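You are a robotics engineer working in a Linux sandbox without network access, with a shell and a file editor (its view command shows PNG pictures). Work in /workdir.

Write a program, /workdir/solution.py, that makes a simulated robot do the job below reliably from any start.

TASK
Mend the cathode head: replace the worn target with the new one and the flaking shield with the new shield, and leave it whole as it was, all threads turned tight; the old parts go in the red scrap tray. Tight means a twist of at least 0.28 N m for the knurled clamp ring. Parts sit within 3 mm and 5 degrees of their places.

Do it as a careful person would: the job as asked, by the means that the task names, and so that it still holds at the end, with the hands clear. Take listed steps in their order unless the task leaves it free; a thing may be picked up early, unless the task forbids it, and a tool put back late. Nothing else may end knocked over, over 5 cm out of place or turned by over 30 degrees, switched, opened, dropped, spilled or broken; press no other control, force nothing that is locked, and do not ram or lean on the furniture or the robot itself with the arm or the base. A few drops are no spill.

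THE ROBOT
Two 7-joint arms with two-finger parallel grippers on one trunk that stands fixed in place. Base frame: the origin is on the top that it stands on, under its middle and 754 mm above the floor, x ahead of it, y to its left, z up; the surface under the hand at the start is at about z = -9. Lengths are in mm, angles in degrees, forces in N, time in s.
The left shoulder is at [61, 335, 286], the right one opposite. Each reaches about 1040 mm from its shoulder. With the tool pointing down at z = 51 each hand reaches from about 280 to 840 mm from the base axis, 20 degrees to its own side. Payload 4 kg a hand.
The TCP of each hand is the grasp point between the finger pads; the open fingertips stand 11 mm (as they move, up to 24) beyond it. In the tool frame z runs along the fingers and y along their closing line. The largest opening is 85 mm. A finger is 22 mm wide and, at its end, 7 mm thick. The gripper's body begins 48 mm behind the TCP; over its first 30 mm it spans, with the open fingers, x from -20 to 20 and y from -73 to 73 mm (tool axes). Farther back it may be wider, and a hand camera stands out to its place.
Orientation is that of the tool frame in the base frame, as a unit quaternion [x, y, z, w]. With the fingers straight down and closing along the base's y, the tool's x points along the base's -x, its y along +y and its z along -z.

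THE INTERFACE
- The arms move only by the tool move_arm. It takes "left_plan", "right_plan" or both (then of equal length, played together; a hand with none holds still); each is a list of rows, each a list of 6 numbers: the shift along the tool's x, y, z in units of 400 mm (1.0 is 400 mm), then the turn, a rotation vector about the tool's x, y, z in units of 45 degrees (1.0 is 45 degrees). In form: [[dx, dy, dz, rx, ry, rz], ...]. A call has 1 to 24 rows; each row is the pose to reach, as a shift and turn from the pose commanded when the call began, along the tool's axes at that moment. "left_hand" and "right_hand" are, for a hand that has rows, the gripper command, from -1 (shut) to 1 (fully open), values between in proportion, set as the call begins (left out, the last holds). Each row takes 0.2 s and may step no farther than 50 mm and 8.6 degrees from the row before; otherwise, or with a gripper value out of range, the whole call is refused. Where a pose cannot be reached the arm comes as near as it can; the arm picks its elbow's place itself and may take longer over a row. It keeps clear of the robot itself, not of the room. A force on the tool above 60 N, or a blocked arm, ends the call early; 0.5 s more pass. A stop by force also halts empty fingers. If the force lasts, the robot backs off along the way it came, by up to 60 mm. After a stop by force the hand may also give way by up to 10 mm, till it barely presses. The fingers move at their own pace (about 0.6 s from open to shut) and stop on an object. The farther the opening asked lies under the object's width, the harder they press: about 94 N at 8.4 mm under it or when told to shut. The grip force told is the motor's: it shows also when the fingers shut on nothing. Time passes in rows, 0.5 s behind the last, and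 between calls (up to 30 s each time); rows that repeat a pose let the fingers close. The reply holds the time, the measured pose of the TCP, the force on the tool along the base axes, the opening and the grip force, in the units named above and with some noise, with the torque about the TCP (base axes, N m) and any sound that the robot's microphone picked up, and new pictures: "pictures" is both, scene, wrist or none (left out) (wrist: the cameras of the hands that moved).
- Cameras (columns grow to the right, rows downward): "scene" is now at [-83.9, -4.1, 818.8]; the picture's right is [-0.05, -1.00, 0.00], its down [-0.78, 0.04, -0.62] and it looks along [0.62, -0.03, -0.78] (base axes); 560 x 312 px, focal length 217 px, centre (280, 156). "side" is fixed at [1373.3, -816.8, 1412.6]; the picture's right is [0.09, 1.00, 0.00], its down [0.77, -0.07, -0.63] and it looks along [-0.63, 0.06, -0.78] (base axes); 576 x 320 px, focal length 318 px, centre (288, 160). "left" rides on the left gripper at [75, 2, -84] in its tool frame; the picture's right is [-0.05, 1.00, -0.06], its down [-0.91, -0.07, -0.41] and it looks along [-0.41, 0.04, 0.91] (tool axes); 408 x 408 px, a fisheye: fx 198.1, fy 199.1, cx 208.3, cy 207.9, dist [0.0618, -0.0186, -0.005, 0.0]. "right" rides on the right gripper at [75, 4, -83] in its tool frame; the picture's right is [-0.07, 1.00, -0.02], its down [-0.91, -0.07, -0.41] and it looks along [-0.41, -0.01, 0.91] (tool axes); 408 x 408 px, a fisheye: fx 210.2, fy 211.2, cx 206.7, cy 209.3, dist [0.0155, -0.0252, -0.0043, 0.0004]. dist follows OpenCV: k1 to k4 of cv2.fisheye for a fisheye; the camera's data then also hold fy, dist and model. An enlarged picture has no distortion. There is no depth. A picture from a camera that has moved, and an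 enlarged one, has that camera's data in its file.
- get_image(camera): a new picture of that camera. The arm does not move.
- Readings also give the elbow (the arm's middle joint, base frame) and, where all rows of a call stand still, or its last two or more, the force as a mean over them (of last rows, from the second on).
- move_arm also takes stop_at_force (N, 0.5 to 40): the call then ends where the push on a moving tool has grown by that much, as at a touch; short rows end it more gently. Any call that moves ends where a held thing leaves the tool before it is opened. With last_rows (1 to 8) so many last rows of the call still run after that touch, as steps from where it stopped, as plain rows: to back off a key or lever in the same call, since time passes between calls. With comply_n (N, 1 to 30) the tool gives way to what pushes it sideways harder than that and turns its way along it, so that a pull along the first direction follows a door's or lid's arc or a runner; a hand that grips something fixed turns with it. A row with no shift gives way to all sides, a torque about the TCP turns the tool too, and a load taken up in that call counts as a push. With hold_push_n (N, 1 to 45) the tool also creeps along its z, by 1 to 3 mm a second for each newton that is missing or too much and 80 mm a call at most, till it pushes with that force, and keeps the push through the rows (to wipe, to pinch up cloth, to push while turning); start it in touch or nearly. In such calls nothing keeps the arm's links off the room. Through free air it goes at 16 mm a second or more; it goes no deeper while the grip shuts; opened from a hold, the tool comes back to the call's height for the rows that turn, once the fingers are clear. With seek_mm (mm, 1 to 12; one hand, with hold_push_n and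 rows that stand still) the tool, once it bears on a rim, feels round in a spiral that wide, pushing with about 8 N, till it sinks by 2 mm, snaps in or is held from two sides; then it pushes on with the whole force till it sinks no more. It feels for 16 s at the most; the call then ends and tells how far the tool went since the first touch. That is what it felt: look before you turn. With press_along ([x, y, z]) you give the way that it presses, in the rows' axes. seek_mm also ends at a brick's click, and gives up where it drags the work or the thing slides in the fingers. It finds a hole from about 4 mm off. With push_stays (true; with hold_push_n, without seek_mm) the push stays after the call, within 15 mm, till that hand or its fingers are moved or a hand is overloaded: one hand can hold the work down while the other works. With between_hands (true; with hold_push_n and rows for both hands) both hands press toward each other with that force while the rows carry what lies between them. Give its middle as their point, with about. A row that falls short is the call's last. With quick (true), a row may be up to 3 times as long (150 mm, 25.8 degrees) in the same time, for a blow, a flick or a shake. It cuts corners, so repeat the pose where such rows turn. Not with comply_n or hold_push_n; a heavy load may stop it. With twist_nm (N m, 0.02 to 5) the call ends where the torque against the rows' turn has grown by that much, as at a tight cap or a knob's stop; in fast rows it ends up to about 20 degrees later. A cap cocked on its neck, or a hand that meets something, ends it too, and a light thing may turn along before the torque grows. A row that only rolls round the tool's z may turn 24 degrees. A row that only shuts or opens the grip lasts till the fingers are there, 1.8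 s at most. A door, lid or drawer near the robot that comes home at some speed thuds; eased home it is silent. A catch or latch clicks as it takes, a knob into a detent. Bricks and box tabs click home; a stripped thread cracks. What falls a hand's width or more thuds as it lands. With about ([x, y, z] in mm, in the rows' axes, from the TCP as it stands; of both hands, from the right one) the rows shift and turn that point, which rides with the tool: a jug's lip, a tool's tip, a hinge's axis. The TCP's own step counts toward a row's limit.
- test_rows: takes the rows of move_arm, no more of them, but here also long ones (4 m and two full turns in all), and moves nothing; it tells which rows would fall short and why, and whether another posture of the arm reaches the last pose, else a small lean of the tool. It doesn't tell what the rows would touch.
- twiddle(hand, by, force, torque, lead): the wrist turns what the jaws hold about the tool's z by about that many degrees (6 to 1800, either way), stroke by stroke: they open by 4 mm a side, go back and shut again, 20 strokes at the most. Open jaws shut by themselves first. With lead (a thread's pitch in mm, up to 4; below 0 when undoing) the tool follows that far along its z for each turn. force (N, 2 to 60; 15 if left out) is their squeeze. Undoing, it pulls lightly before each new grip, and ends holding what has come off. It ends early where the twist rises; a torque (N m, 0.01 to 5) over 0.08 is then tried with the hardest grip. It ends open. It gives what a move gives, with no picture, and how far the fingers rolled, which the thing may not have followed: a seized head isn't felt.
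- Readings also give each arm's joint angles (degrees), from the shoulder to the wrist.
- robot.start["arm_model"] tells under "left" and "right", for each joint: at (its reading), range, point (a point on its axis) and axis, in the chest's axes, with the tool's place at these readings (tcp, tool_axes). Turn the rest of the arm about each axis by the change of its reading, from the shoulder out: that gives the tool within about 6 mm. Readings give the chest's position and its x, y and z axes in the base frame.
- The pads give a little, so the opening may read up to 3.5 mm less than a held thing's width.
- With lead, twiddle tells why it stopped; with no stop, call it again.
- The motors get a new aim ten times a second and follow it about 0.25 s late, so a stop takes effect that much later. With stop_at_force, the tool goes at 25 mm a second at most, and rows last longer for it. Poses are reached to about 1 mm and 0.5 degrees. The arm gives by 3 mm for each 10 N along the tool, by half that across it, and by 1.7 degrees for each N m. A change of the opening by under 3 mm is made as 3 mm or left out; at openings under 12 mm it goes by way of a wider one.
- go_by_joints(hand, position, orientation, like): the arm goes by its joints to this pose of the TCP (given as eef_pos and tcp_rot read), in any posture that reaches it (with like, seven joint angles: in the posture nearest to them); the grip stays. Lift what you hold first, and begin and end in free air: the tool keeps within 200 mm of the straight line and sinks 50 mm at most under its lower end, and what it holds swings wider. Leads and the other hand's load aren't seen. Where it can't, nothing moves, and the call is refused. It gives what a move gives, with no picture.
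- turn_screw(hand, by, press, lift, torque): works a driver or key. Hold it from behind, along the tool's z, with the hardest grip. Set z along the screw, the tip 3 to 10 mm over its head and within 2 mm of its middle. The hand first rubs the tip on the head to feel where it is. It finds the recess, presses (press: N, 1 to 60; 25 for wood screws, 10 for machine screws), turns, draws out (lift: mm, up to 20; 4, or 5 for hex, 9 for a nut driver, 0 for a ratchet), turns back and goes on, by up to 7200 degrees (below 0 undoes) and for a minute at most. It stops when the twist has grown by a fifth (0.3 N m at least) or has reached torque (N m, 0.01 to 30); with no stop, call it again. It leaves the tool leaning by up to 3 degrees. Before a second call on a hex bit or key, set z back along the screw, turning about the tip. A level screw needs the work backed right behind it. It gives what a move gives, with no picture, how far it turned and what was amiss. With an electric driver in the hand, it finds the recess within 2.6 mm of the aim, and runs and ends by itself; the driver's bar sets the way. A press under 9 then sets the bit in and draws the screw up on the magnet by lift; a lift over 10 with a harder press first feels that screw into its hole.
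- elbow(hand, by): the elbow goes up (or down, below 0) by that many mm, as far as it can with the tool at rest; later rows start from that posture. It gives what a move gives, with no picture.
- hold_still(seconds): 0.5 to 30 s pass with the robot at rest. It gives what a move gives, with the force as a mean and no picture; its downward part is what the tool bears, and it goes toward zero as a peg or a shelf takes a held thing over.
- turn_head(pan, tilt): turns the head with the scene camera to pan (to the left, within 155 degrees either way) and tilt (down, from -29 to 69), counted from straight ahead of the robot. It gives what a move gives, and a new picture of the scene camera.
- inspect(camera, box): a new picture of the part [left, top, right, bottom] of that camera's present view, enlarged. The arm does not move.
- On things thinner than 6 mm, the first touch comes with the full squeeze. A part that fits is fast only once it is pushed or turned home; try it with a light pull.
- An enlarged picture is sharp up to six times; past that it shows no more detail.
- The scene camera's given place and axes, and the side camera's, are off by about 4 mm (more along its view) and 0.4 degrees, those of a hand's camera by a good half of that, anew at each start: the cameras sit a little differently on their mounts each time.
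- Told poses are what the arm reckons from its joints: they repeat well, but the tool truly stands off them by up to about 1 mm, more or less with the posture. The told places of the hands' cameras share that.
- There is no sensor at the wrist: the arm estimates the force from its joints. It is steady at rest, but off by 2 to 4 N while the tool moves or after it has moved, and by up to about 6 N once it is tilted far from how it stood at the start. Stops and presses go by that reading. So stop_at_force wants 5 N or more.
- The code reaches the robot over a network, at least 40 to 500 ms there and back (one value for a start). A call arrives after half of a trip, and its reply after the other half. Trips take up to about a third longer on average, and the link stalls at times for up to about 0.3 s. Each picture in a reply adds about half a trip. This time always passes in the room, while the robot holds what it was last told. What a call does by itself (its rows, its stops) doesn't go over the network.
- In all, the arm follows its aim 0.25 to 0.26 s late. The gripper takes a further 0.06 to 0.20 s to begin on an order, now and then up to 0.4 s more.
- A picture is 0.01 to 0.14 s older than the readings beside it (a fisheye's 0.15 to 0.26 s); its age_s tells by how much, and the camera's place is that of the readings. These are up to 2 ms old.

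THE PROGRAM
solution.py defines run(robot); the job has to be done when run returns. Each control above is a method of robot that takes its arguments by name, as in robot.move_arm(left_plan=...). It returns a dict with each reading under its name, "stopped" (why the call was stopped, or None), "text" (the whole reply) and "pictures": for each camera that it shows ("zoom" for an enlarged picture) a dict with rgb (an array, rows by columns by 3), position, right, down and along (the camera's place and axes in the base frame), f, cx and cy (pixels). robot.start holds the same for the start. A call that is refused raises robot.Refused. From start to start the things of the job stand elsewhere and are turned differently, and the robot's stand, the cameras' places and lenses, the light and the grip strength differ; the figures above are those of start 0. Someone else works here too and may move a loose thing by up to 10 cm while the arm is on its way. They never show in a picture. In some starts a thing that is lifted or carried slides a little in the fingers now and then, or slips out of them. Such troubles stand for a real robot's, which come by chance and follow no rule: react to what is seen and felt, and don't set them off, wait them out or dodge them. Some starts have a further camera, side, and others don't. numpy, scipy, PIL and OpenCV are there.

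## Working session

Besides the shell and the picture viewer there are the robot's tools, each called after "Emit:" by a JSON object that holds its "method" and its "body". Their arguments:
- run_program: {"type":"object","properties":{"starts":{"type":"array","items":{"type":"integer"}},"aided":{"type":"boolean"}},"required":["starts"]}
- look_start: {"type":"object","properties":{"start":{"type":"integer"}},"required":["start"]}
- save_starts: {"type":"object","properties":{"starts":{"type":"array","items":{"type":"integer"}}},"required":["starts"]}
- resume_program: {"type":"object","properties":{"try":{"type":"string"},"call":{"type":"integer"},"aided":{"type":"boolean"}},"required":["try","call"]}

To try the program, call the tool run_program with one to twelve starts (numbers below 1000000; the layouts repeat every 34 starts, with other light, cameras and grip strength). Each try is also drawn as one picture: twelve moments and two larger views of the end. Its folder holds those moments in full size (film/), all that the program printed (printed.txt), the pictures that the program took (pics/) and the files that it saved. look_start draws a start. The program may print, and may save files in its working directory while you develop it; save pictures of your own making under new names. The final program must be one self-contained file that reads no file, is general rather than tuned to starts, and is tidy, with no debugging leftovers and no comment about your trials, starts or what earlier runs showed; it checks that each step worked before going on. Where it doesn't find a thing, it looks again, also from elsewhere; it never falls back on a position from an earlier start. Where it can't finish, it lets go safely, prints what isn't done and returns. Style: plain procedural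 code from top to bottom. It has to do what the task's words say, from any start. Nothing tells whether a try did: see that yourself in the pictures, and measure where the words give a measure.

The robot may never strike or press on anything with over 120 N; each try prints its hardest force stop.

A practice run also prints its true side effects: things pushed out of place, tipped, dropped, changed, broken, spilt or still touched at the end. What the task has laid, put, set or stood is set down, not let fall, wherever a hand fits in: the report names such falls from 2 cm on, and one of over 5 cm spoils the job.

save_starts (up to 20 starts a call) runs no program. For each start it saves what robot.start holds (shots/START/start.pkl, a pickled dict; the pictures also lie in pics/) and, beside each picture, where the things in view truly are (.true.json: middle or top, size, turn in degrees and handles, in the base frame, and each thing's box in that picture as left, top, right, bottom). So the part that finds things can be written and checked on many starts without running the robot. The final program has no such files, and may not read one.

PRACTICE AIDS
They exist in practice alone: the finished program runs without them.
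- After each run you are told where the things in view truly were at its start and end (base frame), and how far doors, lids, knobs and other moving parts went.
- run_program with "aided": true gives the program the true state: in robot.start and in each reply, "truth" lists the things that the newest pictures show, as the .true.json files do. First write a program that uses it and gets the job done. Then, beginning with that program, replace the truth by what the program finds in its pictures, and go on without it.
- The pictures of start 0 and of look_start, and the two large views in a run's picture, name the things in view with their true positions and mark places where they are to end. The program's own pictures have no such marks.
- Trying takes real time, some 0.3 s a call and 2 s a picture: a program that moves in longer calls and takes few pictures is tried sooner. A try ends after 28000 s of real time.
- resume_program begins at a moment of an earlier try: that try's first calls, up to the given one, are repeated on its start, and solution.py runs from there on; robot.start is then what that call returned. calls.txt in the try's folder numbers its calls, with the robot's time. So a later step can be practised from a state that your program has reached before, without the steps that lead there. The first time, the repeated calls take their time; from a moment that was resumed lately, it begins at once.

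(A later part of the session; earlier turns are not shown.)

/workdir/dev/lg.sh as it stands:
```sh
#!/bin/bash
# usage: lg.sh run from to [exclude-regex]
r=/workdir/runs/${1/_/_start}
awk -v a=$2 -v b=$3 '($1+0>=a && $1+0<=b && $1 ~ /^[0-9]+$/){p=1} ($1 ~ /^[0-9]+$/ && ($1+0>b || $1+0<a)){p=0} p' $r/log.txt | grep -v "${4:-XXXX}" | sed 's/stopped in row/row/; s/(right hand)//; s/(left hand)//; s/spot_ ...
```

```bash
cd /workdir && W=230 dev/lg.sh 038_88 0 900 "still_there\|> sight\|> release\|plan_grip\| move \| head \[\|> move_part\|> set_down" | head -90
```

```text
 147 303 clamp ring [552.79 14.05 26.6 ] 40 -> True [554.26 14.25 24.94] tilt 0.7 q [1.0] TRUE [553.0, 14.0] [5.0, 26.0] tilt 0 yaw 112.0
 156 326 FLIPPED clamp ring ([545.12 20.67 31.04],[-0.84 0.53 0.1 ])
 164 340 resting_poses (view,view,view) clamp ring [545.12 20.67 27.33] -> (([698.77 39.37 30.58],[-0.55 0.17 0.82]),([552.41 18.8 29.05],[-0.84 0.54 -0.01])) 
 170 376 search left clamp ring [545.12 20.67 27.33] -> True (0.77,[697.89 38.25 29.55],[-0.44 0.22 0.87])[697.89 38.25 29.55][0.44 -0.22 -0.87] q [] TRUE [551.0, 18.0] [-4.0, 61.0] tilt 90 yaw 57.0
 172 379 new target [601.67 -120.62 16.79] 40 -> True [601.56 -120.4 17.86] tilt 0.5 q [1.0] TRUE [601.0, -121.0] [5.0, 15.0] tilt 0 yaw -116.0
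 181 401 FLIPPED new target ([566.74 -21.4 43.3 ],[-0.88 0.18 0.44])
 190 431 resting_poses (view,view,view) new target [566.74 -21.4 17.11] -> (([600.79 -124.3 11.87],[-0.08 -0.02 1. ]),([554.81 21.78 30.21],[-0.36 0.12 0.93])) 
 196 467 search left new target [566.74 -21.4 17.11] -> True (0.88,[599.9 -124.52 11.57],[0.05 -0.02 1. ])[599.9 -124.52 11.57][0.05 -0.02 1. ] q [1.0] TRUE [599.0, -125.0] [5.0, 15.0] tilt 0 yaw -118.0
 206 494 FLIPPED clamp ring ([563.4 10.25 45.2 ],[0.91 -0.42 0.01])
 213 508 resting_poses (view,view,view) clamp ring [563.4 10.25 27.33] -> (([557.88 11.82 45.26],[-0.05 0.32 0.95])) 
 221 553 search left clamp ring [563.4 10.25 27.33] -> True (0.65,[558.28 12.82 44.61],[-0.56 0.2 0.8 ])[558.28 12.82 44.61][0.56 -0.2 -0.8 ] q [] TRUE [519.0, 22.0] [5.0, 26.0] tilt 180 yaw 36.0
 223 556 new target [600.14 -124.64 16.68] 40 -> True [600.24 -124.24 16.87] tilt 0.3 q [1.0] TRUE [599.0, -125.0] [5.0, 15.0] tilt 0 yaw -118.0
 232 578 FLIPPED new target ([475.52 65.51 21.36],[-0.62 0.54 0.57])
 240 594 resting_poses (view,view,view) new target [475.52 65.51 17.11] -> (([576.19 -27.64 11.19],[-0.46 0.57 0.68]),([561.66 11.98 68.43],[-0.49 0.2 0.85]),([603.6 16.41 15.02],[-0.72 0.19 0.66])) 
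 254 656 search left new target [475.52 65.51 17.11] -> True (0.73,[562.08 12.23 47.72],[-0.53 0.24 0.82])[562.08 12.23 47.72][0.53 -0.24 -0.82] q [] TRUE [600.0, -125.0] [5.0, 15.0] tilt 0 yaw -118.0
 254 656 > mount new target 1.00
 261 670 resting_poses (view,view,view) new target [564.77 11.02 17.11] -> (([601.11 -124.2 11.28],[-0.05 0.03 1. ])) 
 267 706 search left new target [564.77 11.02 17.11] -> True (0.88,[600.79 -123.93 10.94],[0.07 0.01 1. ])[600.79 -123.93 10.94][0.07 0.01 1. ] q [1.0] TRUE [600.0, -125.0] [5.0, 15.0] tilt 0 yaw -118.0
 267 706 > fetch left new target head
 269 712 new target [601.15 -123.88 16.03] 16 -> True [599.68 -124.36 16.87] tilt 0.2 q [1.0] TRUE [600.0, -125.0] [5.0, 15.0] tilt 0 yaw -118.0
 274 718 measure_hold left -> True (new target,[0.18 0.18 17.66],[-0.05 0. -1. ]) q [0.9] w 35.2
Trying again: the new target is not in the fingers
 279 724 > mount new target 1.00
 286 737 resting_poses (view,view,view) clamp ring [564.03 10.76 27.33] -> (([558.13 11.95 46.04],[-0.05 0.32 0.95])) 
 294 783 search left clamp ring [564.03 10.76 27.33] -> True (0.66,[559.45 12.63 43.42],[-0.26 0.16 0.95])[559.45 12.63 43.42][0.26 -0.16 -0.95] q [] TRUE [519.0, 22.0] [5.0, 26.0] tilt 180 yaw 36.0
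 296 788 new target [695.88 35.75 17.11] 40 -> True [684.03 15.01 16.62] tilt 0.6 q [1.0] TRUE [683.0, 14.0] [5.0, 15.0] tilt 0 yaw -131.0
 296 788 > fetch left new target board
 298 794 new target [684.03 15.01 16.62] 16 -> True [683. 14.21 16.88] tilt 0.2 q [1.0] TRUE [683.0, 14.0] [5.0, 15.0] tilt 0 yaw -131.0
 303 800 measure_hold left -> True (new target,[3.52 -0.09 20.13],[-0.45 0.01 -0.89]) q [0.93] w 35.2
 308 806 measure_hold left -> True (new target,[3.82 0.19 20.06],[-0.45 0.01 -0.89]) q [0.87] w 35.2
 320 830 resting_poses (view,view,view) clamp ring [562.09 10.97 27.33] -> (([559.67 12.61 42.68],[-0.24 0.18 0.95])) 
 326 867 search left clamp ring [562.09 10.97 27.33] -> True (0.66,[558.38 12.3 43.63],[-0.36 0.3 0.88])[558.38 12.3 43.63][0.36 -0.3 -0.88] q [] TRUE [519.0, 22.0] [5.0, 26.0] tilt 180 yaw 36.0
 328 870 new target [481.26 61.66 16.3 ] 40 -> True [482.11 62.73 17.14] tilt 0.7 q [1.0] TRUE [481.0, 62.0] [5.0, 15.0] tilt 0 yaw -47.0
 328 870 > fetch left new target head
 330 876 new target [482.11 62.73 17.14] 16 -> True [481.23 62.22 16.83] tilt 0.3 q [0.76] TRUE [481.0, 62.0] [5.0, 15.0] tilt 0 yaw -47.0
 335 881 measure_hold left -> True (new target,[0.01 -0.06 16.85],[0.01 -0. -1. ]) q [0.78] w 35.2
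 341 889 measure_hold left -> True (new target,[-0.23 -0.16 16.88],[0.02 -0.01 -1. ]) q [0.9] w 35.2
 359 905 measure_hold left -> True (new target,[-0.36 0.11 18.23],[0.03 -0. -1. ]) q [0.86] w 35.2
Trying again: the new target is not in the fingers
 369 915 > mount new target 1.00
 377 928 resting_poses (view,view,view) clamp ring [562.07 9.19 27.33] -> (([558.73 11.56 45.95],[-0.05 0.32 0.95])) 
 385 974 search left clamp ring [562.07 9.19 27.33] -> True (0.64,[558.53 12.64 44.02],[-0.48 0.19 0.85])[558.53 12.64 44.02][0.48 -0.19 -0.85] q [] TRUE [519.0, 22.0] [5.0, 26.0] tilt 180 yaw 36.0
 387 978 new target [553.93 11.58 17.11] 40 -> False TRUE [466.0, 161.0] [-2.0, 8.0] tilt 0 yaw -86.0
 388 978 new target [553.93 11.58 17.11] 130 -> False TRUE [466.0, 161.0] [-2.0, 8.0] tilt 0 yaw -86.0
 394 988 resting_poses (view,view,view) new target [553.93 11.58 17.11] -> (([466.73 161.85 3.24],[0.03 0.12 0.99]),([557.01 45.64 85.39],[0.3 -0.09 0.95])) 
 402 1033 search left new target [553.93 11.58 17.11] -> True (0.73,[466.48 161.41 2.1 ],[-0.55 0.15 0.82])[466.48 161.41 2.1 ][0.55 -0.15 -0.82] q [0.69] TRUE [466.0, 161.0] [-2.0, 8.0] tilt 0 yaw -86.0
 402 1033 > fetch left new target board
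Trying again: the new target is not in the fingers
 407 1047 > mount new target 1.00
 410 1052 new target [469.3 161.83 17.11] 40 -> True [468.26 160.96 9.37] tilt 1.3 q [1.0] TRUE [467.0, 160.0] [-2.0, 8.0] tilt 0 yaw -86.0
 410 1052 > fetch left new target head
 412 1057 new target [468.26 160.96 9.37] 16 -> True [467.51 161.2 9.02] tilt 0.3 q [1.0] TRUE [467.0, 160.0] [-2.0, 8.0] tilt 0 yaw -86.0
 417 1062 measure_hold left -> True (new target,[-3.11 -0. 18.42],[0.42 0.01 -0.91]) q [0.91] w 35.2
 422 1068 measure_hold left -> True (new target,[-1.94 0.33 18.71],[0.6 0.18 -0.78]) q [0.92] w 35.2
 424 1074 measure_hold left -> True (new target,[-1.8 0.55 18.26],[0.48 0.13 -0.87]) q [0.87] w 34.8
 426 1078 measure_hold left -> True (new target,[-3.15 0.43 20.32],[0.61 0.11 -0.78]) q [0.9] w 34.8
 431 1083 lower_onto_head left new target [0. 0. 0.] -> 4.41 
 433 1086 measure_hold left -> True (new target,[-2.68 0.29 19.15],[0.62 0.08 -0.78]) q [0.86] w 34.8
 438 1091 lower_onto_head left new target [0. 0. 0.] -> 7.13 
 440 1093 measure_hold left -> True (new target,[-2.23 0.08 18.11],[0.42 -0.08 -0.91]) q [0.91] w 35.2
 442 1096 measure_hold left -> True (new target,[-2.79 -0.08 17.66],[0.42 -0.08 -0.91]) q [0.91] w 35.2
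 446 1101 lower_onto_head left new target [0.9 0. 0. ] -> 3.81 
 448 1104 measure_hold left -> True (new target,[-1.95 -0.02 17.37],[0.47 -0.04 -0.88]) q [0.9] w 35.2
 450 1108 measure_hold left -> True (new target,[-1.31 0.49 17.99],[0.74 0.05 -0.67]) q [0.91] w 35.2
 452 1110 measure_hold left -> True (new target,[-1.4 0.45 18.1 ],[0.74 0.04 -0.67]) q [0.87] w 35.2
 456 1114 measure_hold left -> True (new target,[-1.79 0.36 18.19],[0.74 0.04 -0.67]) q [0.88] w 35.2
 460 1118 lower_onto_head left new target [-0.45 0.78 0. ] -> 1.07 
 462 1121 measure_hold left -> True (new target,[-1.39 0.3 17.89],[0.74 0.04 -0.67]) q [0.9] w 35.2
 467 1126 lower_onto_head left new target [-0.45 -0.78 0. ] -> 0.70 
 470 1129 seat_error left new target -> (1.63,5.52,4.05) 
Trying again: the new target does not sit in its place
 470 1129 > mount new target 1.00
 477 1142 resting_poses (view,view,view) clamp ring [563.46 10.67 27.33] -> () 
 477 1142 search left clamp ring [563.46 10.67 27.33] -> False (0.26,[556.82 40.99 81.36],[0.46 0.6 0.65])TRUE [518.0, 22.0] [5.0, 26.0] tilt 180 yaw 36.0
 485 1188 resting_poses (view,view,view) clamp ring [458.17 3.47 27.33] -> () 
 485 1188 search left clamp ring [458.17 3.47 27.33] -> False (0.27,[552.43 5.4 95.52],[-0.28 0.73 0.62])TRUE [518.0, 22.0] [5.0, 26.0] tilt 180 yaw 36.0
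 491 1225 resting_poses (view,view,view) clamp ring [698.11 -1.58 27.33] -> (([541.54 -9.77 93.46],[-0.33 0.63 0.71])) 
 499 1273 search left clamp ring [698.11 -1.58 27.33] -> False (0.23,[522.1 -4.44 89.65],[-0.53 0.64 0.55])TRUE [518.0, 22.0] [5.0, 26.0] tilt 180 yaw 36.0
 505 1283 resting_poses (view,view,view) clamp ring [463.22 243.42 27.33] -> (([396.07 396.16 17.35],[0.14 -0.29 0.95]),([584.28 345.1 29.28],[-0.65 -0.09 0.76])) 
 517 1330 search left clamp ring [463.22 243.42 27.33] -> False (0.11,[580.85 332.16 14.07],[-0.56 0.04 0.83])TRUE [518.0, 22.0] [5.0, 26.0] tilt 180 yaw 36.0
 523 1345 resting_poses (view,view,view) clamp ring [703.17 238.37 27.33] -> (([761.88 370.93 46.69],[0.29 0.95 0.13])) 
 529 1382 search left clamp ring [703.17 238.37 27.33] -> False (0.10,[767.41 362.91 37.98],[0.09 1. 0. ])TRUE [518.0, 22.0] [5.0, 26.0] tilt 180 yaw 36.0
 535 1393 resting_poses (view,view,view) clamp ring [453.12 -236.48 27.33] -> () 
 535 1393 search left clamp ring [453.12 -236.48 27.33] -> False (0.26,[455.11 -95.65 48.41],[0.23 0.03 0.97])TRUE [518.0, 22.0] [5.0, 26.0] tilt 180 yaw 36.0
 541 1431 resting_poses (view,view,view) clamp ring [693.06 -241.53 27.33] -> () 
 541 1431 search left clamp ring [693.06 -241.53 27.33] -> False (0.13,[861.62 -284.74 25.36],[-0.91 0.28 0.31])TRUE [518.0, 22.0] [5.0, 26.0] tilt 180 yaw 36.0
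 547 1469 resting_poses (view,view,view) clamp ring [938.06 -6.63 27.33] -> (([1085.83 79.24 20.11],[0.75 -0.04 0.66]),([1101.28 -27.62 18.66],[-0.5 0.64 0.59])) 
 559 1512 search left clamp ring [938.06 -6.63 27.33] -> False (0.34,[1095.6 -31.04 22.17],[-0.53 0.61 0.6 ])TRUE [518.0, 22.0] [5.0, 26.0] tilt 180 yaw 36.0
 565 1522 resting_poses (view,view,view) clamp ring [943.11 233.31 27.33] -> (([1093.29 153.65 14.93],[0.75 -0.02 0.66]),([1089.05 195.2 20.92],[0.75 -0.02 0.66]),([1079.62 273.03 10.83],[0.49 -0.78 0.38])) 
 583 1574 search left clamp ring [943.11 233.31 27.33] -> False (0.21,[1076.48 277.58 7.89],[0.44 -0.78 0.44])TRUE [518.0, 22.0] [5.0, 26.0] tilt 180 yaw 36.0
```

```bash
cd /workdir && wc -l src/* && cat src/a_motion.py src/b_vision.py
```

```text
  200 src/a_motion.py
  307 src/b_vision.py
  329 src/c_look.py
  178 src/d_plan.py
  276 src/e_handle.py
  113 src/f_ring.py
   62 src/g_run.py
 1465 total
import cv2
import numpy as np
from scipy.spatial.transform import Rotation

UP = np.array([0.0, 0.0, 1.0])
HANDS = ("left", "right")
WRIST = 309.5
REACH = (246.0, 731.0)
PARK_Z, HIGH_Z = 480.0, 380.0

W = {}


class Stuck(Exception):
    """The job can't go on."""


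class Setback(Exception):
    """A step went wrong and may be tried again."""


def unit(v):
    return v / np.linalg.norm(v)


def flat(v):
    return np.array([v[0], v[1], 0.0])


def apart(a, b):
    return float(np.hypot(a[0] - b[0], a[1] - b[1]))


def heading(degrees):
    return np.array([np.cos(np.radians(degrees)), np.sin(np.radians(degrees)), 0.0])


def bearing(v):
    return float(np.degrees(np.arctan2(v[1], v[0])))


def wrap(degrees):
    return (degrees + 180.0) % 360.0 - 180.0


def angle(a, b):
    return float(np.degrees(np.arccos(np.clip(a @ b, -1.0, 1.0))))


def turn(vector):
    return cv2.Rodrigues(np.radians(np.asarray(vector, float)))[0]


def turn_of(matrix):
    return Rotation.from_matrix(matrix).as_rotvec(degrees=True)


def swing(a, b):
    """The shortest turn, as a rotation vector, that takes direction a to direction b."""
    axis = np.cross(a, b)
    size = np.linalg.norm(axis)
    return (axis / size if size > 1e-9 else heading(0)) * angle(a, b)


def frame(azimuth, lean=0.0):
    """Tool axes: fingers down, camera toward azimuth, fingers leaning toward the camera's side."""
    x = heading(azimuth)
    return np.column_stack([x, np.cross(-UP, x), -UP]) @ turn([0, lean, 0])


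def lean_and_azimuth(R):
    lean = swing(-UP, R[:, 2])
    return lean, bearing(turn(-lean) @ R[:, 0])


def pose(hand):
    reply = W["reply"]
    return np.array(reply[hand + "_eef_pos"], float), Rotation.from_quat(reply[hand + "_tcp_rot"]).as_matrix()


def opening(hand):
    return float(W["reply"][hand + "_gripper_width"])


def tip(width):
    """How far the fingertips stand beyond the TCP at this opening."""
    return float(np.interp(width, [0, 20, 37, 50, 60, 72, 85], [24, 24, 22.8, 20.8, 18.9, 15.6, 10.8]))


def shoulder(hand):
    return W["shoulder"][hand]


def partner(hand):
    return HANDS[1 - HANDS.index(hand)]


def to_wrist(hand, p, R):
    return p - WRIST * R[:, 2] - shoulder(hand)


def roll_of(hand, p, R):
    return wrap(lean_and_azimuth(R)[1] - bearing(to_wrist(hand, p, R)))


def within_reach(hand, p, R):
    """R, leaned as little as is needed for the arm to reach p."""
    for _ in range(120):
        arm = to_wrist(hand, p, R)
        length = np.linalg.norm(arm)
        if REACH[0] <= length <= REACH[1]:
            break
        R = turn(np.cross(unit(flat(arm)), UP) * (0.5 if length > REACH[1] else -0.5)) @ R
    return R


def note(reply):
    W["reply"] = reply
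    W["heard"] += str(reply.get("heard", ""))
    return reply


def rows_through(start, poses):
    """The poses, with others put between those that lie too far apart for one row."""
    rows = []
    for (p0, R0), (p1, R1) in zip([start] + poses, poses):
        shift, change = np.linalg.norm(p1 - p0), turn_of(R0.T @ R1)
        only_rolls = np.hypot(change[0], change[1]) < 0.01 and shift < 0.1
        count = int(max(shift / 48, np.linalg.norm(change) / (23.5 if only_rolls else 8.3))) + 1
        rows += [(p0 + t * (p1 - p0), R0 @ turn(t * change)) for t in np.arange(1, count + 1) / count]
    return rows


def play(hand, poses, width=None, lag=3.0, **options):
    """Runs the poses as rows, and keeps track of the commanded pose. Tells why it stopped, or None."""
    W["parked"].discard(hand)
    while poses:
        (p0, R0), poses = W["aim"][hand], rows_through(W["aim"][hand], poses)
        part, poses = poses[:24], poses[24:]
        order = {hand + "_plan": [np.r_[R0.T @ (p - p0) / 400, turn_of(R0.T @ R) / 45].tolist() for p, R in part]}
        if width is not None:
            order[hand + "_hand"] = float(np.clip(width / 42.5 - 1, -1, 1))
        reply = note(W["robot"].move_arm(**order, **options))
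        (p, R), (p1, R1) = pose(hand), part[-1]
        arrived = np.linalg.norm(p - p1) < lag and np.linalg.norm(turn_of(R.T @ R1)) < 0.7 * lag
        W["aim"][hand] = (p1, R1) if arrived and not reply["stopped"] and "hold_push_n" not in options else (p, R)
        if reply["stopped"]:
            return reply["stopped"]
    return None


def line(hand, p1, R1, step, start=None):
    """Poses along a straight line, rolling the way that keeps the wrist off its stops."""
    p0, R0 = start or W["aim"][hand]
    (lean0, azimuth0), (lean1, azimuth1) = lean_and_azimuth(R0), lean_and_azimuth(R1)
    sweep = wrap(bearing(to_wrist(hand, p1, R1)) - bearing(to_wrist(hand, p0, R0)))
    spin = sweep + roll_of(hand, p1, R1) - roll_of(hand, p0, R0)
    count = int(max(np.linalg.norm(p1 - p0) / step, np.hypot(spin, np.linalg.norm(lean1 - lean0)) / 6.5)) + 1
    poses = []
    for t in np.arange(1, count + 1) / count:
        p = p0 + t * (p1 - p0)
        poses.append((p, within_reach(hand, p, turn(lean0 + t * (lean1 - lean0)) @ frame(azimuth0 + t * spin))))
    return poses


def go(hand, p, R=None, step=35.0, width=None, rest=0, **options):
    poses = line(hand, np.asarray(p, float), W["aim"][hand][1] if R is None else R, step)
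    return play(hand, poses + poses[-1:] * rest, width, **options)


def fingers(hand, width):
    play(hand, [W["aim"][hand]], width)


def wound_up(hand):
    """Whether the arm has drifted into a posture from which a joint may soon come to its end."""
    joints = np.array(W["reply"][hand + "_joint angles"], float)
    return joints[1] < -25 or np.abs(joints[[0, 2, 4]]).max() > 135


def high_over(hand, p):
    out = flat(p - shoulder(hand))
    return flat(shoulder(hand)) + unit(out) * np.clip(np.linalg.norm(out), 280, 590) + HIGH_Z * UP


def park(hand):
    if hand in W["parked"]:
        return
    go(hand, high_over(hand, pose(hand)[0]))
    outward = 35.0 if hand == "left" else -35.0
    p, R = flat(shoulder(hand)) + 330 * heading(outward) + PARK_Z * UP, frame(outward)
    try:
        note(W["robot"].go_by_joints(hand=hand, position=p.tolist(), like=[-35, 4, 0, 70, 0, 106, 0],
                                     orientation=Rotation.from_matrix(R).as_quat().tolist()))
        W["aim"][hand] = (p, R) if np.linalg.norm(pose(hand)[0] - p) < 3 else pose(hand)
    except W["robot"].Refused:
        go(hand, p, R)
    W["parked"].add(hand)


# Shapes at scale 1. A part's pose is the middle of its top face and its axis (the head's: the flange's top).
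# Of the top face: its colour, the radii at which that is read, and the circles that are seen on it.
# A circle: radius, depth under the face, sign of the brightness step outward (0: either), weight.
# The bore is the inner radius at a hollow part's foot.
SHIELD = dict(radius=29.5, height=45.0, bore=27.3, probes=[22.3, 27], circles=[(20.4, 0, 0, 1), (29.5, 1.05, 0, 0.4)])
SHAPES = {
    "head": dict(radius=72.0, height=14.0, colour="steel", probes=[56, 67],
                 circles=[(63.0, 0, 1, 1), (59.6, 0, -1, 1)]),
    "flaking shield": dict(SHIELD, colour="gilt"),
    "new shield": dict(SHIELD, colour="steel"),
    "clamp ring": dict(radius=25.0, height=22.0, bore=21.5, colour="gold", probes=[19, 23],
                       circles=[(16.94, 0, 0, 1), (25.1, 0.45, 0, 0.6)]),
    "worn target": dict(radius=19.0, height=11.0, colour="gilt", probes=[3, 16.7],
                        circles=[(14.5, 0, 1, 1), (6.05, 0, -1, 1), (19.05, 0, 0, 0.4)]),
    "new target": dict(radius=19.0, height=11.0, colour="gold", probes=[4, 10, 15], circles=[(19.05, 0, 0, 1)]),
}


def shape(name, key):
    return SHAPES[name][key] * W["scale"]


def middle_of(name, top, axis):
    return top - axis * shape(name, "height") / 2


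def half_height(name, axis):
    """How far a part with this axis reaches above and below its middle."""
    return shape(name, "radius") * np.hypot(axis[0], axis[1]) + shape(name, "height") * abs(axis[2]) / 2


def axes_of(picture):
    u, _, v = np.linalg.svd(np.column_stack([picture["right"], picture["down"], picture["along"]]))
    return u @ v


def trimmed(view, trim):
    return dict(view, p=view["p"] + view["R"] @ trim[:3], R=view["R"] @ turn(trim[3:6]))


def view_of(picture, camera):
    """A pinhole picture, evened in colour and brightness, with the camera's corrected place."""
    rgb = cv2.GaussianBlur(picture["rgb"].astype(np.float32), (0, 0), 0.8) * W["balance"].astype(np.float32)
    view = dict(rgb=rgb * (100 / max(float(rgb.mean()), 1.0)), p=np.array(picture["position"], float),
                R=axes_of(picture), f=picture["f"], centre=np.array([picture["cx"], picture["cy"]]) - 0.5)
    return trimmed(view, W["trim"].get(camera, np.zeros(6)))


def project(view, points):
    q = (points - view["p"]) @ view["R"]
    return q[..., :2] / np.maximum(q[..., 2:], 1.0) * view["f"] + view["centre"]


def sample(image, pixels, outside=np.nan):
    return cv2.remap(image, pixels.astype(np.float32), None, cv2.INTER_LINEAR, borderValue=(outside,) * 4)


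def pixel_size(view, point):
    return max((point - view["p"]) @ view["R"][:, 2], 30.0) / view["f"]


def spokes(axis, count):
    """Unit vectors all round the axis (or round each of several)."""
    a = np.cross(axis, [0.8, 0.31, -0.51])
    a /= np.linalg.norm(a, axis=-1, keepdims=True)
    t = np.arange(count)[:, None] * 2 * np.pi / count
    return np.cos(t) * a[..., None, :] + np.sin(t) * np.cross(axis, a)[..., None, :]


def trace(view, circles, top, axis, width):
    """Edge points near the expected circles: their rays in the camera's axes, and the circle of each."""
    rays, owners = [], []
    pixel = pixel_size(view, top)
    count = int(width / pixel * 4) + 3
    across = np.arange(-count, count + 1) * pixel / 4
    for circle in circles:
        radius, depth, sign = circle[0] * W["scale"], circle[1] * W["scale"], circle[2]
        pixels = project(view, top - depth * axis + spokes(axis, 120)[:, None] * (radius + across)[:, None])
        colours = sample(view["rgb"], pixels)
        step = colours[:, 4:] - colours[:, :-4]
        strength = np.nan_to_num(sign * step.sum(2) / 1.7 if sign else np.linalg.norm(step, axis=2))
        strength = cv2.GaussianBlur(strength, (7, 1), 0)
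        peak = (strength[:, 1:-1] > strength[:, :-2]) & (strength[:, 1:-1] >= strength[:, 2:])
        merit = peak * np.sqrt(np.maximum(strength[:, 1:-1], 0)) * (1 - 0.5 * (across[3:-3] / width) ** 2)
        rows, best = np.arange(120), merit.argmax(1)
        clear = peak[rows, best] & (strength[rows, best + 1] > 2.5)
        found = (pixels[rows, best + 3][clear] - view["centre"]) / view["f"]
        rays.append(np.column_stack([found, np.ones(len(found))]))
        owners += [circle] * len(found)
    return np.vstack(rays), np.array(owners).reshape(-1, 4)


def misfit(view, edges, top, axis, scale):
    rays, middles = edges[0] @ view["R"].T, top - edges[1][:, 1:2] * scale * axis
    hits = view["p"] + rays * ((middles - view["p"]) @ axis / np.minimum(rays @ axis, -0.02))[:, None]
    return np.linalg.norm(hits - middles, axis=1) - edges[1][:, 0] * scale


def solve(residuals, x, spread, tolerance, rounds=6):
    """Robust least squares. residuals(x) gives errors and weights; spread is how far each unknown may be from 0."""
    for _ in range(rounds):
        errors, weights = residuals(x)
        slope = np.column_stack([(residuals(x + 0.01 * e)[0] - errors) / 0.01 for e in np.eye(len(x))])
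        weighted = slope.T * (weights / (tolerance ** 2 + errors ** 2) ** 2 * tolerance ** 2)
        x = x - np.linalg.solve(weighted @ slope + np.diag(spread ** -2.0), weighted @ errors + x * spread ** -2.0)
    return x


def confirmed(view, circles, top, axis):
    """The share of the circles that runs along the picture's edges."""
    fine = max(0.7, 1.6 * pixel_size(view, top))
    errors = misfit(view, trace(view, circles, top, axis, 2 * fine), top, axis, W["scale"])
    return float(np.sum(np.abs(errors) < 0.45 * fine)) / (120 * len(circles))


def fit(view, circles, top, axis, width=3.0, tilt_spread=10.0):
    """The pose that lays the circles on the picture's edges, and the share of them that is confirmed."""
    fine = max(0.7, 1.6 * pixel_size(view, top))
    for band in np.geomspace(max(width, fine), fine, 4):
        edges, sides = trace(view, circles, top, axis, band), spokes(axis, 4)[:2]
        if len(edges[1]) < 20:
            return top, axis, 0.0

        def residuals(x):
            return misfit(view, edges, top + x[:3], turn(x[3:] @ sides) @ axis, W["scale"]), edges[1][:, 3]

        x = solve(residuals, np.zeros(5), np.array([4, 4, 4, tilt_spread, tilt_spread], float), band / 2.2)
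        top, axis = top + x[:3], turn(x[3:] @ sides) @ axis
    return top, axis, confirmed(view, circles, top, axis)


def polish(view, circles, fitted, usual, tilt_spread):
    """A middling fit may have caught on a neighbouring edge: the best of it and of fine fits begun all round it."""
    top, axis, quality = fitted
    if not 0.28 < quality < 0.85:
        return fitted
    ray = unit(top - view["p"])
    nudges = np.vstack([0 * UP, spokes(ray, 4), 2 * ray, -2 * ray]) * max(1.0, 2 * pixel_size(view, top))
    start = usual if angle(axis, usual) < 20 else axis
    fits = [fitted] + [fit(view, circles, top + nudge, start, 1.0, tilt_spread) for nudge in nudges]
    return max(fits, key=lambda f: f[2])


def grain_of(view, point, step):
    """Which way the picture's edges run, and how clearly, blurred to suit a search in such steps near the point."""
    blur = max(0.45 * step / pixel_size(view, point), 0.5)
    smooth = cv2.GaussianBlur(view["rgb"], (0, 0), 0.5 * blur)
    gx, gy = (cv2.Sobel(smooth, cv2.CV_32F, *order, scale=0.125 * max(blur, 1)) for order in ((1, 0), (0, 1)))
    grain = np.dstack([(gx * gx - gy * gy).sum(2), (2 * gx * gy).sum(2), (gx * gx + gy * gy).sum(2)])
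    grain = cv2.GaussianBlur(grain, (0, 0), blur)
    return np.ascontiguousarray(grain[..., :2] / (grain[..., 2:] + 40))


def agreement(view, grain, loops):
    """How well each point of these closed loops runs along the picture's edges."""
    pixels = project(view, loops)
    along = np.roll(pixels, 1, 1) - np.roll(pixels, -1, 1)
    u, v, seen = along[..., 0], along[..., 1], sample(grain, pixels, 0)
    return ((v * v - u * u) * seen[..., 0] - 2 * u * v * seen[..., 1]) / (u * u + v * v + 1e-9)


def in_lots(function, places, axes):
    return np.concatenate([function(places[k:k + 8000], axes[k:k + 8000]) for k in range(0, len(places), 8000)])


def best_few(scores, places, axes, step, count):
    """The best poses that differ clearly from each other."""
    chosen = []
    while len(chosen) < count and scores.max() > 0.08:
        k = scores.argmax()
        chosen.append((places[k], axes[k]))
        scores[(np.linalg.norm(places - places[k], axis=1) < 5 * step) & (np.abs(axes @ axes[k]) > 0.96)] = -1
    return chosen


def likeliest(view, circles, tops, axes, step):
    """Of many supposed poses, the few whose circles run best along the picture's edges."""
    grain = grain_of(view, tops.mean(0), step)

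    def scores(tops, axes):
        loops = [tops[:, None] + (spokes(axes, 24) * c[0] - axes[:, None] * c[1]) * W["scale"] for c in circles]
        return np.mean([agreement(view, grain, loop) for loop in loops], (0, 2))

    return best_few(in_lots(scores, tops, axes), tops, axes, step, 8)


def has_colour(colour, pixels):
    red = pixels[..., 0] + 1
    green, blue = pixels[..., 1] / red, pixels[..., 2] / red
    if colour == "red":
        return (green < 0.52) & (blue < 0.6) & (blue > 0.3 * green) & (red > 25)
    if colour == "blue":
        return (green > 1.1) & (blue > 1.24)
    if colour == "steel":
        return (abs(green - 1.05) < 0.19) & (abs(blue - 1.08) < 0.28) & (red > 30)
    if colour == "warm":
        return (abs(green - 0.82) < 0.38) & (blue < 0.88)
    if colour == "gold":
        return (abs(green - 0.9) < 0.3) & (blue < green * green / 1.3) & (red > 25)
    return (abs(green - 0.8) < 0.22) & (blue < 0.72 * green) & (red > 25)


def face_pixels(view, name, tops, axes, count):
    rings = [tops[:, None] + spokes(axes, count) * radius * W["scale"] for radius in SHAPES[name]["probes"]]
    pixels = project(view, np.concatenate(rings, 1))
    return np.concatenate([sample(view["rgb"], pixels[k:k + 30000], 0) for k in range(0, len(pixels), 30000)])


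def colour_share(view, name, tops, axes, count):
    if not len(tops):
        return np.zeros(0)
    return has_colour(SHAPES[name]["colour"], face_pixels(view, name, tops, axes, count)).mean(1)


def shows_bore(view, name, face, normal):
    return "bore" in SHAPES[name] and confirmed(view, [(SHAPES[name]["bore"], 0, 0, 1)], face, normal) > 0.5


def recognise(view, name, guess, shifts, axes, step, least=0.55):
    """The poses in which the picture shows a part's top, the best first: near the guess so shifted, with these axes."""
    share, tilt_spread = (0.3, 0.3) if name == "head" else (0.65, 10.0)
    middles, half, circles = middle_of(name, *guess) + shifts, shape(name, "height") / 2, SHAPES[name]["circles"]
    axes = axes[axes @ unit(view["p"] - middles.mean(0)) > 0.25]
    middles = middles[colour_share(view, name, middles + half * guess[1], guess[1][None], 5) > 0.17]
    tops, axes = (middles[:, None] + half * axes).reshape(-1, 3), np.tile(axes, (len(middles), 1))
    keep = colour_share(view, name, tops, axes, 5) > 0.6 * share
    starts = likeliest(view, circles, tops[keep], axes[keep], step) if keep.any() else []
    fits = sorted((fit(view, circles, *start, 1.3 * step, tilt_spread) for start in starts), key=lambda f: -f[2])
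    if name != "head":
        fits[:3] = [polish(view, circles, fitted, guess[1], tilt_spread) for fitted in fits[:3]]
    found = [f for f in fits if f[2] > least and colour_share(view, name, f[0][None], f[1][None], 24)[0] > share]
    return sorted(found, key=lambda f: angle(f[1], guess[1]) / 900 - f[2])


def body_scores(views, name, middles, axes, step):
    """For each pose of a part, how well its rims, its flanks and its colour fit all the pictures."""
    grains = [grain_of(view, middles.mean(0), step) for view in views]
    radius, half = shape(name, "radius"), shape(name, "height") / 2
    colour = "steel" if SHAPES[name]["colour"] == "steel" else "warm"

    def in_view(view, grain, middles, axes):
        share = has_colour(colour, face_pixels(view, name, middles, axes, 5)).mean(1)
        outward, middles, axes = radius * spokes(axes, 24), middles[:, None], axes[:, None]
        rays = view["p"] - middles
        near, aside = axes * np.copysign(half, (axes * rays).sum(2, keepdims=True)), np.cross(axes, rays)
        aside *= radius / np.linalg.norm(aside, axis=2, keepdims=True)
        rims = agreement(view, grain, middles + outward + near)
        rims += agreement(view, grain, middles + outward - near) * ((outward * rays).sum(2) > 0)
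        flanks = [agreement(view, grain, middles + side * aside + near * [[-0.6], [0], [0.6]]) for side in (1, -1)]
        return (0.6 * rims.sum(1) / 36 + 0.4 * np.mean(flanks, (0, 2))) * (0.4 + 0.6 * share)

    return in_lots(lambda *poses: np.mean([in_view(*pair, *poses) for pair in zip(views, grains)], 0), middles, axes)


def fit_body(views, name, middle, axis):
    """The score, the middle and the axis (either way round) of the pose near this one that fits all the pictures."""
    scatter = np.random.default_rng(0).normal(size=(2, 1500, 3))
    for step in (4.0, 3.0, 2.0, 1.4, 1.0, 0.6):
        middles, axes = middle + step * scatter[0], axis + step * scatter[1] / shape(name, "radius")
        axes /= np.linalg.norm(axes, axis=1, keepdims=True)
        scores = body_scores(views, name, middles, axes, max(step, 2.0))
        middle, axis = middles[scores.argmax()], axes[scores.argmax()]
    return scores.max(), middle, axis


def grid(reach, step):
    ticks = np.arange(-int(reach / step), int(reach / step) + 1) * step
    points = np.stack(np.meshgrid(ticks, ticks, [0.0]), -1).reshape(-1, 3)
    return points[np.linalg.norm(points, axis=1) <= reach]


def cone(axis, spread):
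    """Directions about 12 degrees apart, all round the axis and up to this far from it."""
    return np.array([turn(side * tilt) @ axis for tilt in np.arange(0, spread + 1, 12.0)
                     for side in spokes(axis, int(1.5 + 28 * np.sin(np.radians(tilt))))])


def patches(views, colour, centre, reach, heights, step, thin=False):
    """Rectangles (middle, long and short half side, bearing) round what has this colour at all these heights.
    With thin, narrow strips count too where they hang together with a broad area."""
    ticks = np.arange(-reach, reach, step)
    ground = np.stack(np.meshgrid(ticks, ticks, [0.0]), -1)[:, :, 0] + flat(centre)
    common = np.ones(ground.shape[:2], np.uint8)
    for z in heights:
        seen = np.any([has_colour(colour, sample(v["rgb"], project(v, ground + z * UP), 0)) for v in views], 0)
        pieces = cv2.connectedComponents(seen.astype(np.uint8))[1]
        seen = cv2.morphologyEx(seen.astype(np.uint8), cv2.MORPH_OPEN, np.ones((2 * int(5 / step) + 1,) * 2, np.uint8))
        if thin:
            seen = np.isin(pieces, pieces[seen > 0]).astype(np.uint8)
        for outline in cv2.findContours(seen, cv2.RETR_EXTERNAL, cv2.CHAIN_APPROX_SIMPLE)[0]:
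            cv2.fillPoly(seen, [cv2.convexHull(outline) if colour == "red" else outline], 1)
        common &= seen
    found = []
    for outline in cv2.findContours(common, cv2.RETR_EXTERNAL, cv2.CHAIN_APPROX_SIMPLE)[0]:
        middle, sides, degrees = cv2.minAreaRect(outline)
        if cv2.contourArea(outline) > 0.6 * sides[0] * sides[1] > 0:
            found.append(dict(middle=ground[0, 0] + flat(middle) * step, half=(np.sort(sides)[::-1] + 1) * step / 2,
                              bearing=degrees if sides[0] > sides[1] else degrees + 90))
    return sorted(found, key=lambda box: -box["half"].prod())


def outside(box, points):
    """How far the points lie outside a rectangle, seen from above; below 0 inside it."""
    sides = np.column_stack([heading(box["bearing"]), heading(box["bearing"] + 90)])
    return (np.abs((points - box["middle"]) @ sides) - box["half"]).max(-1)
```

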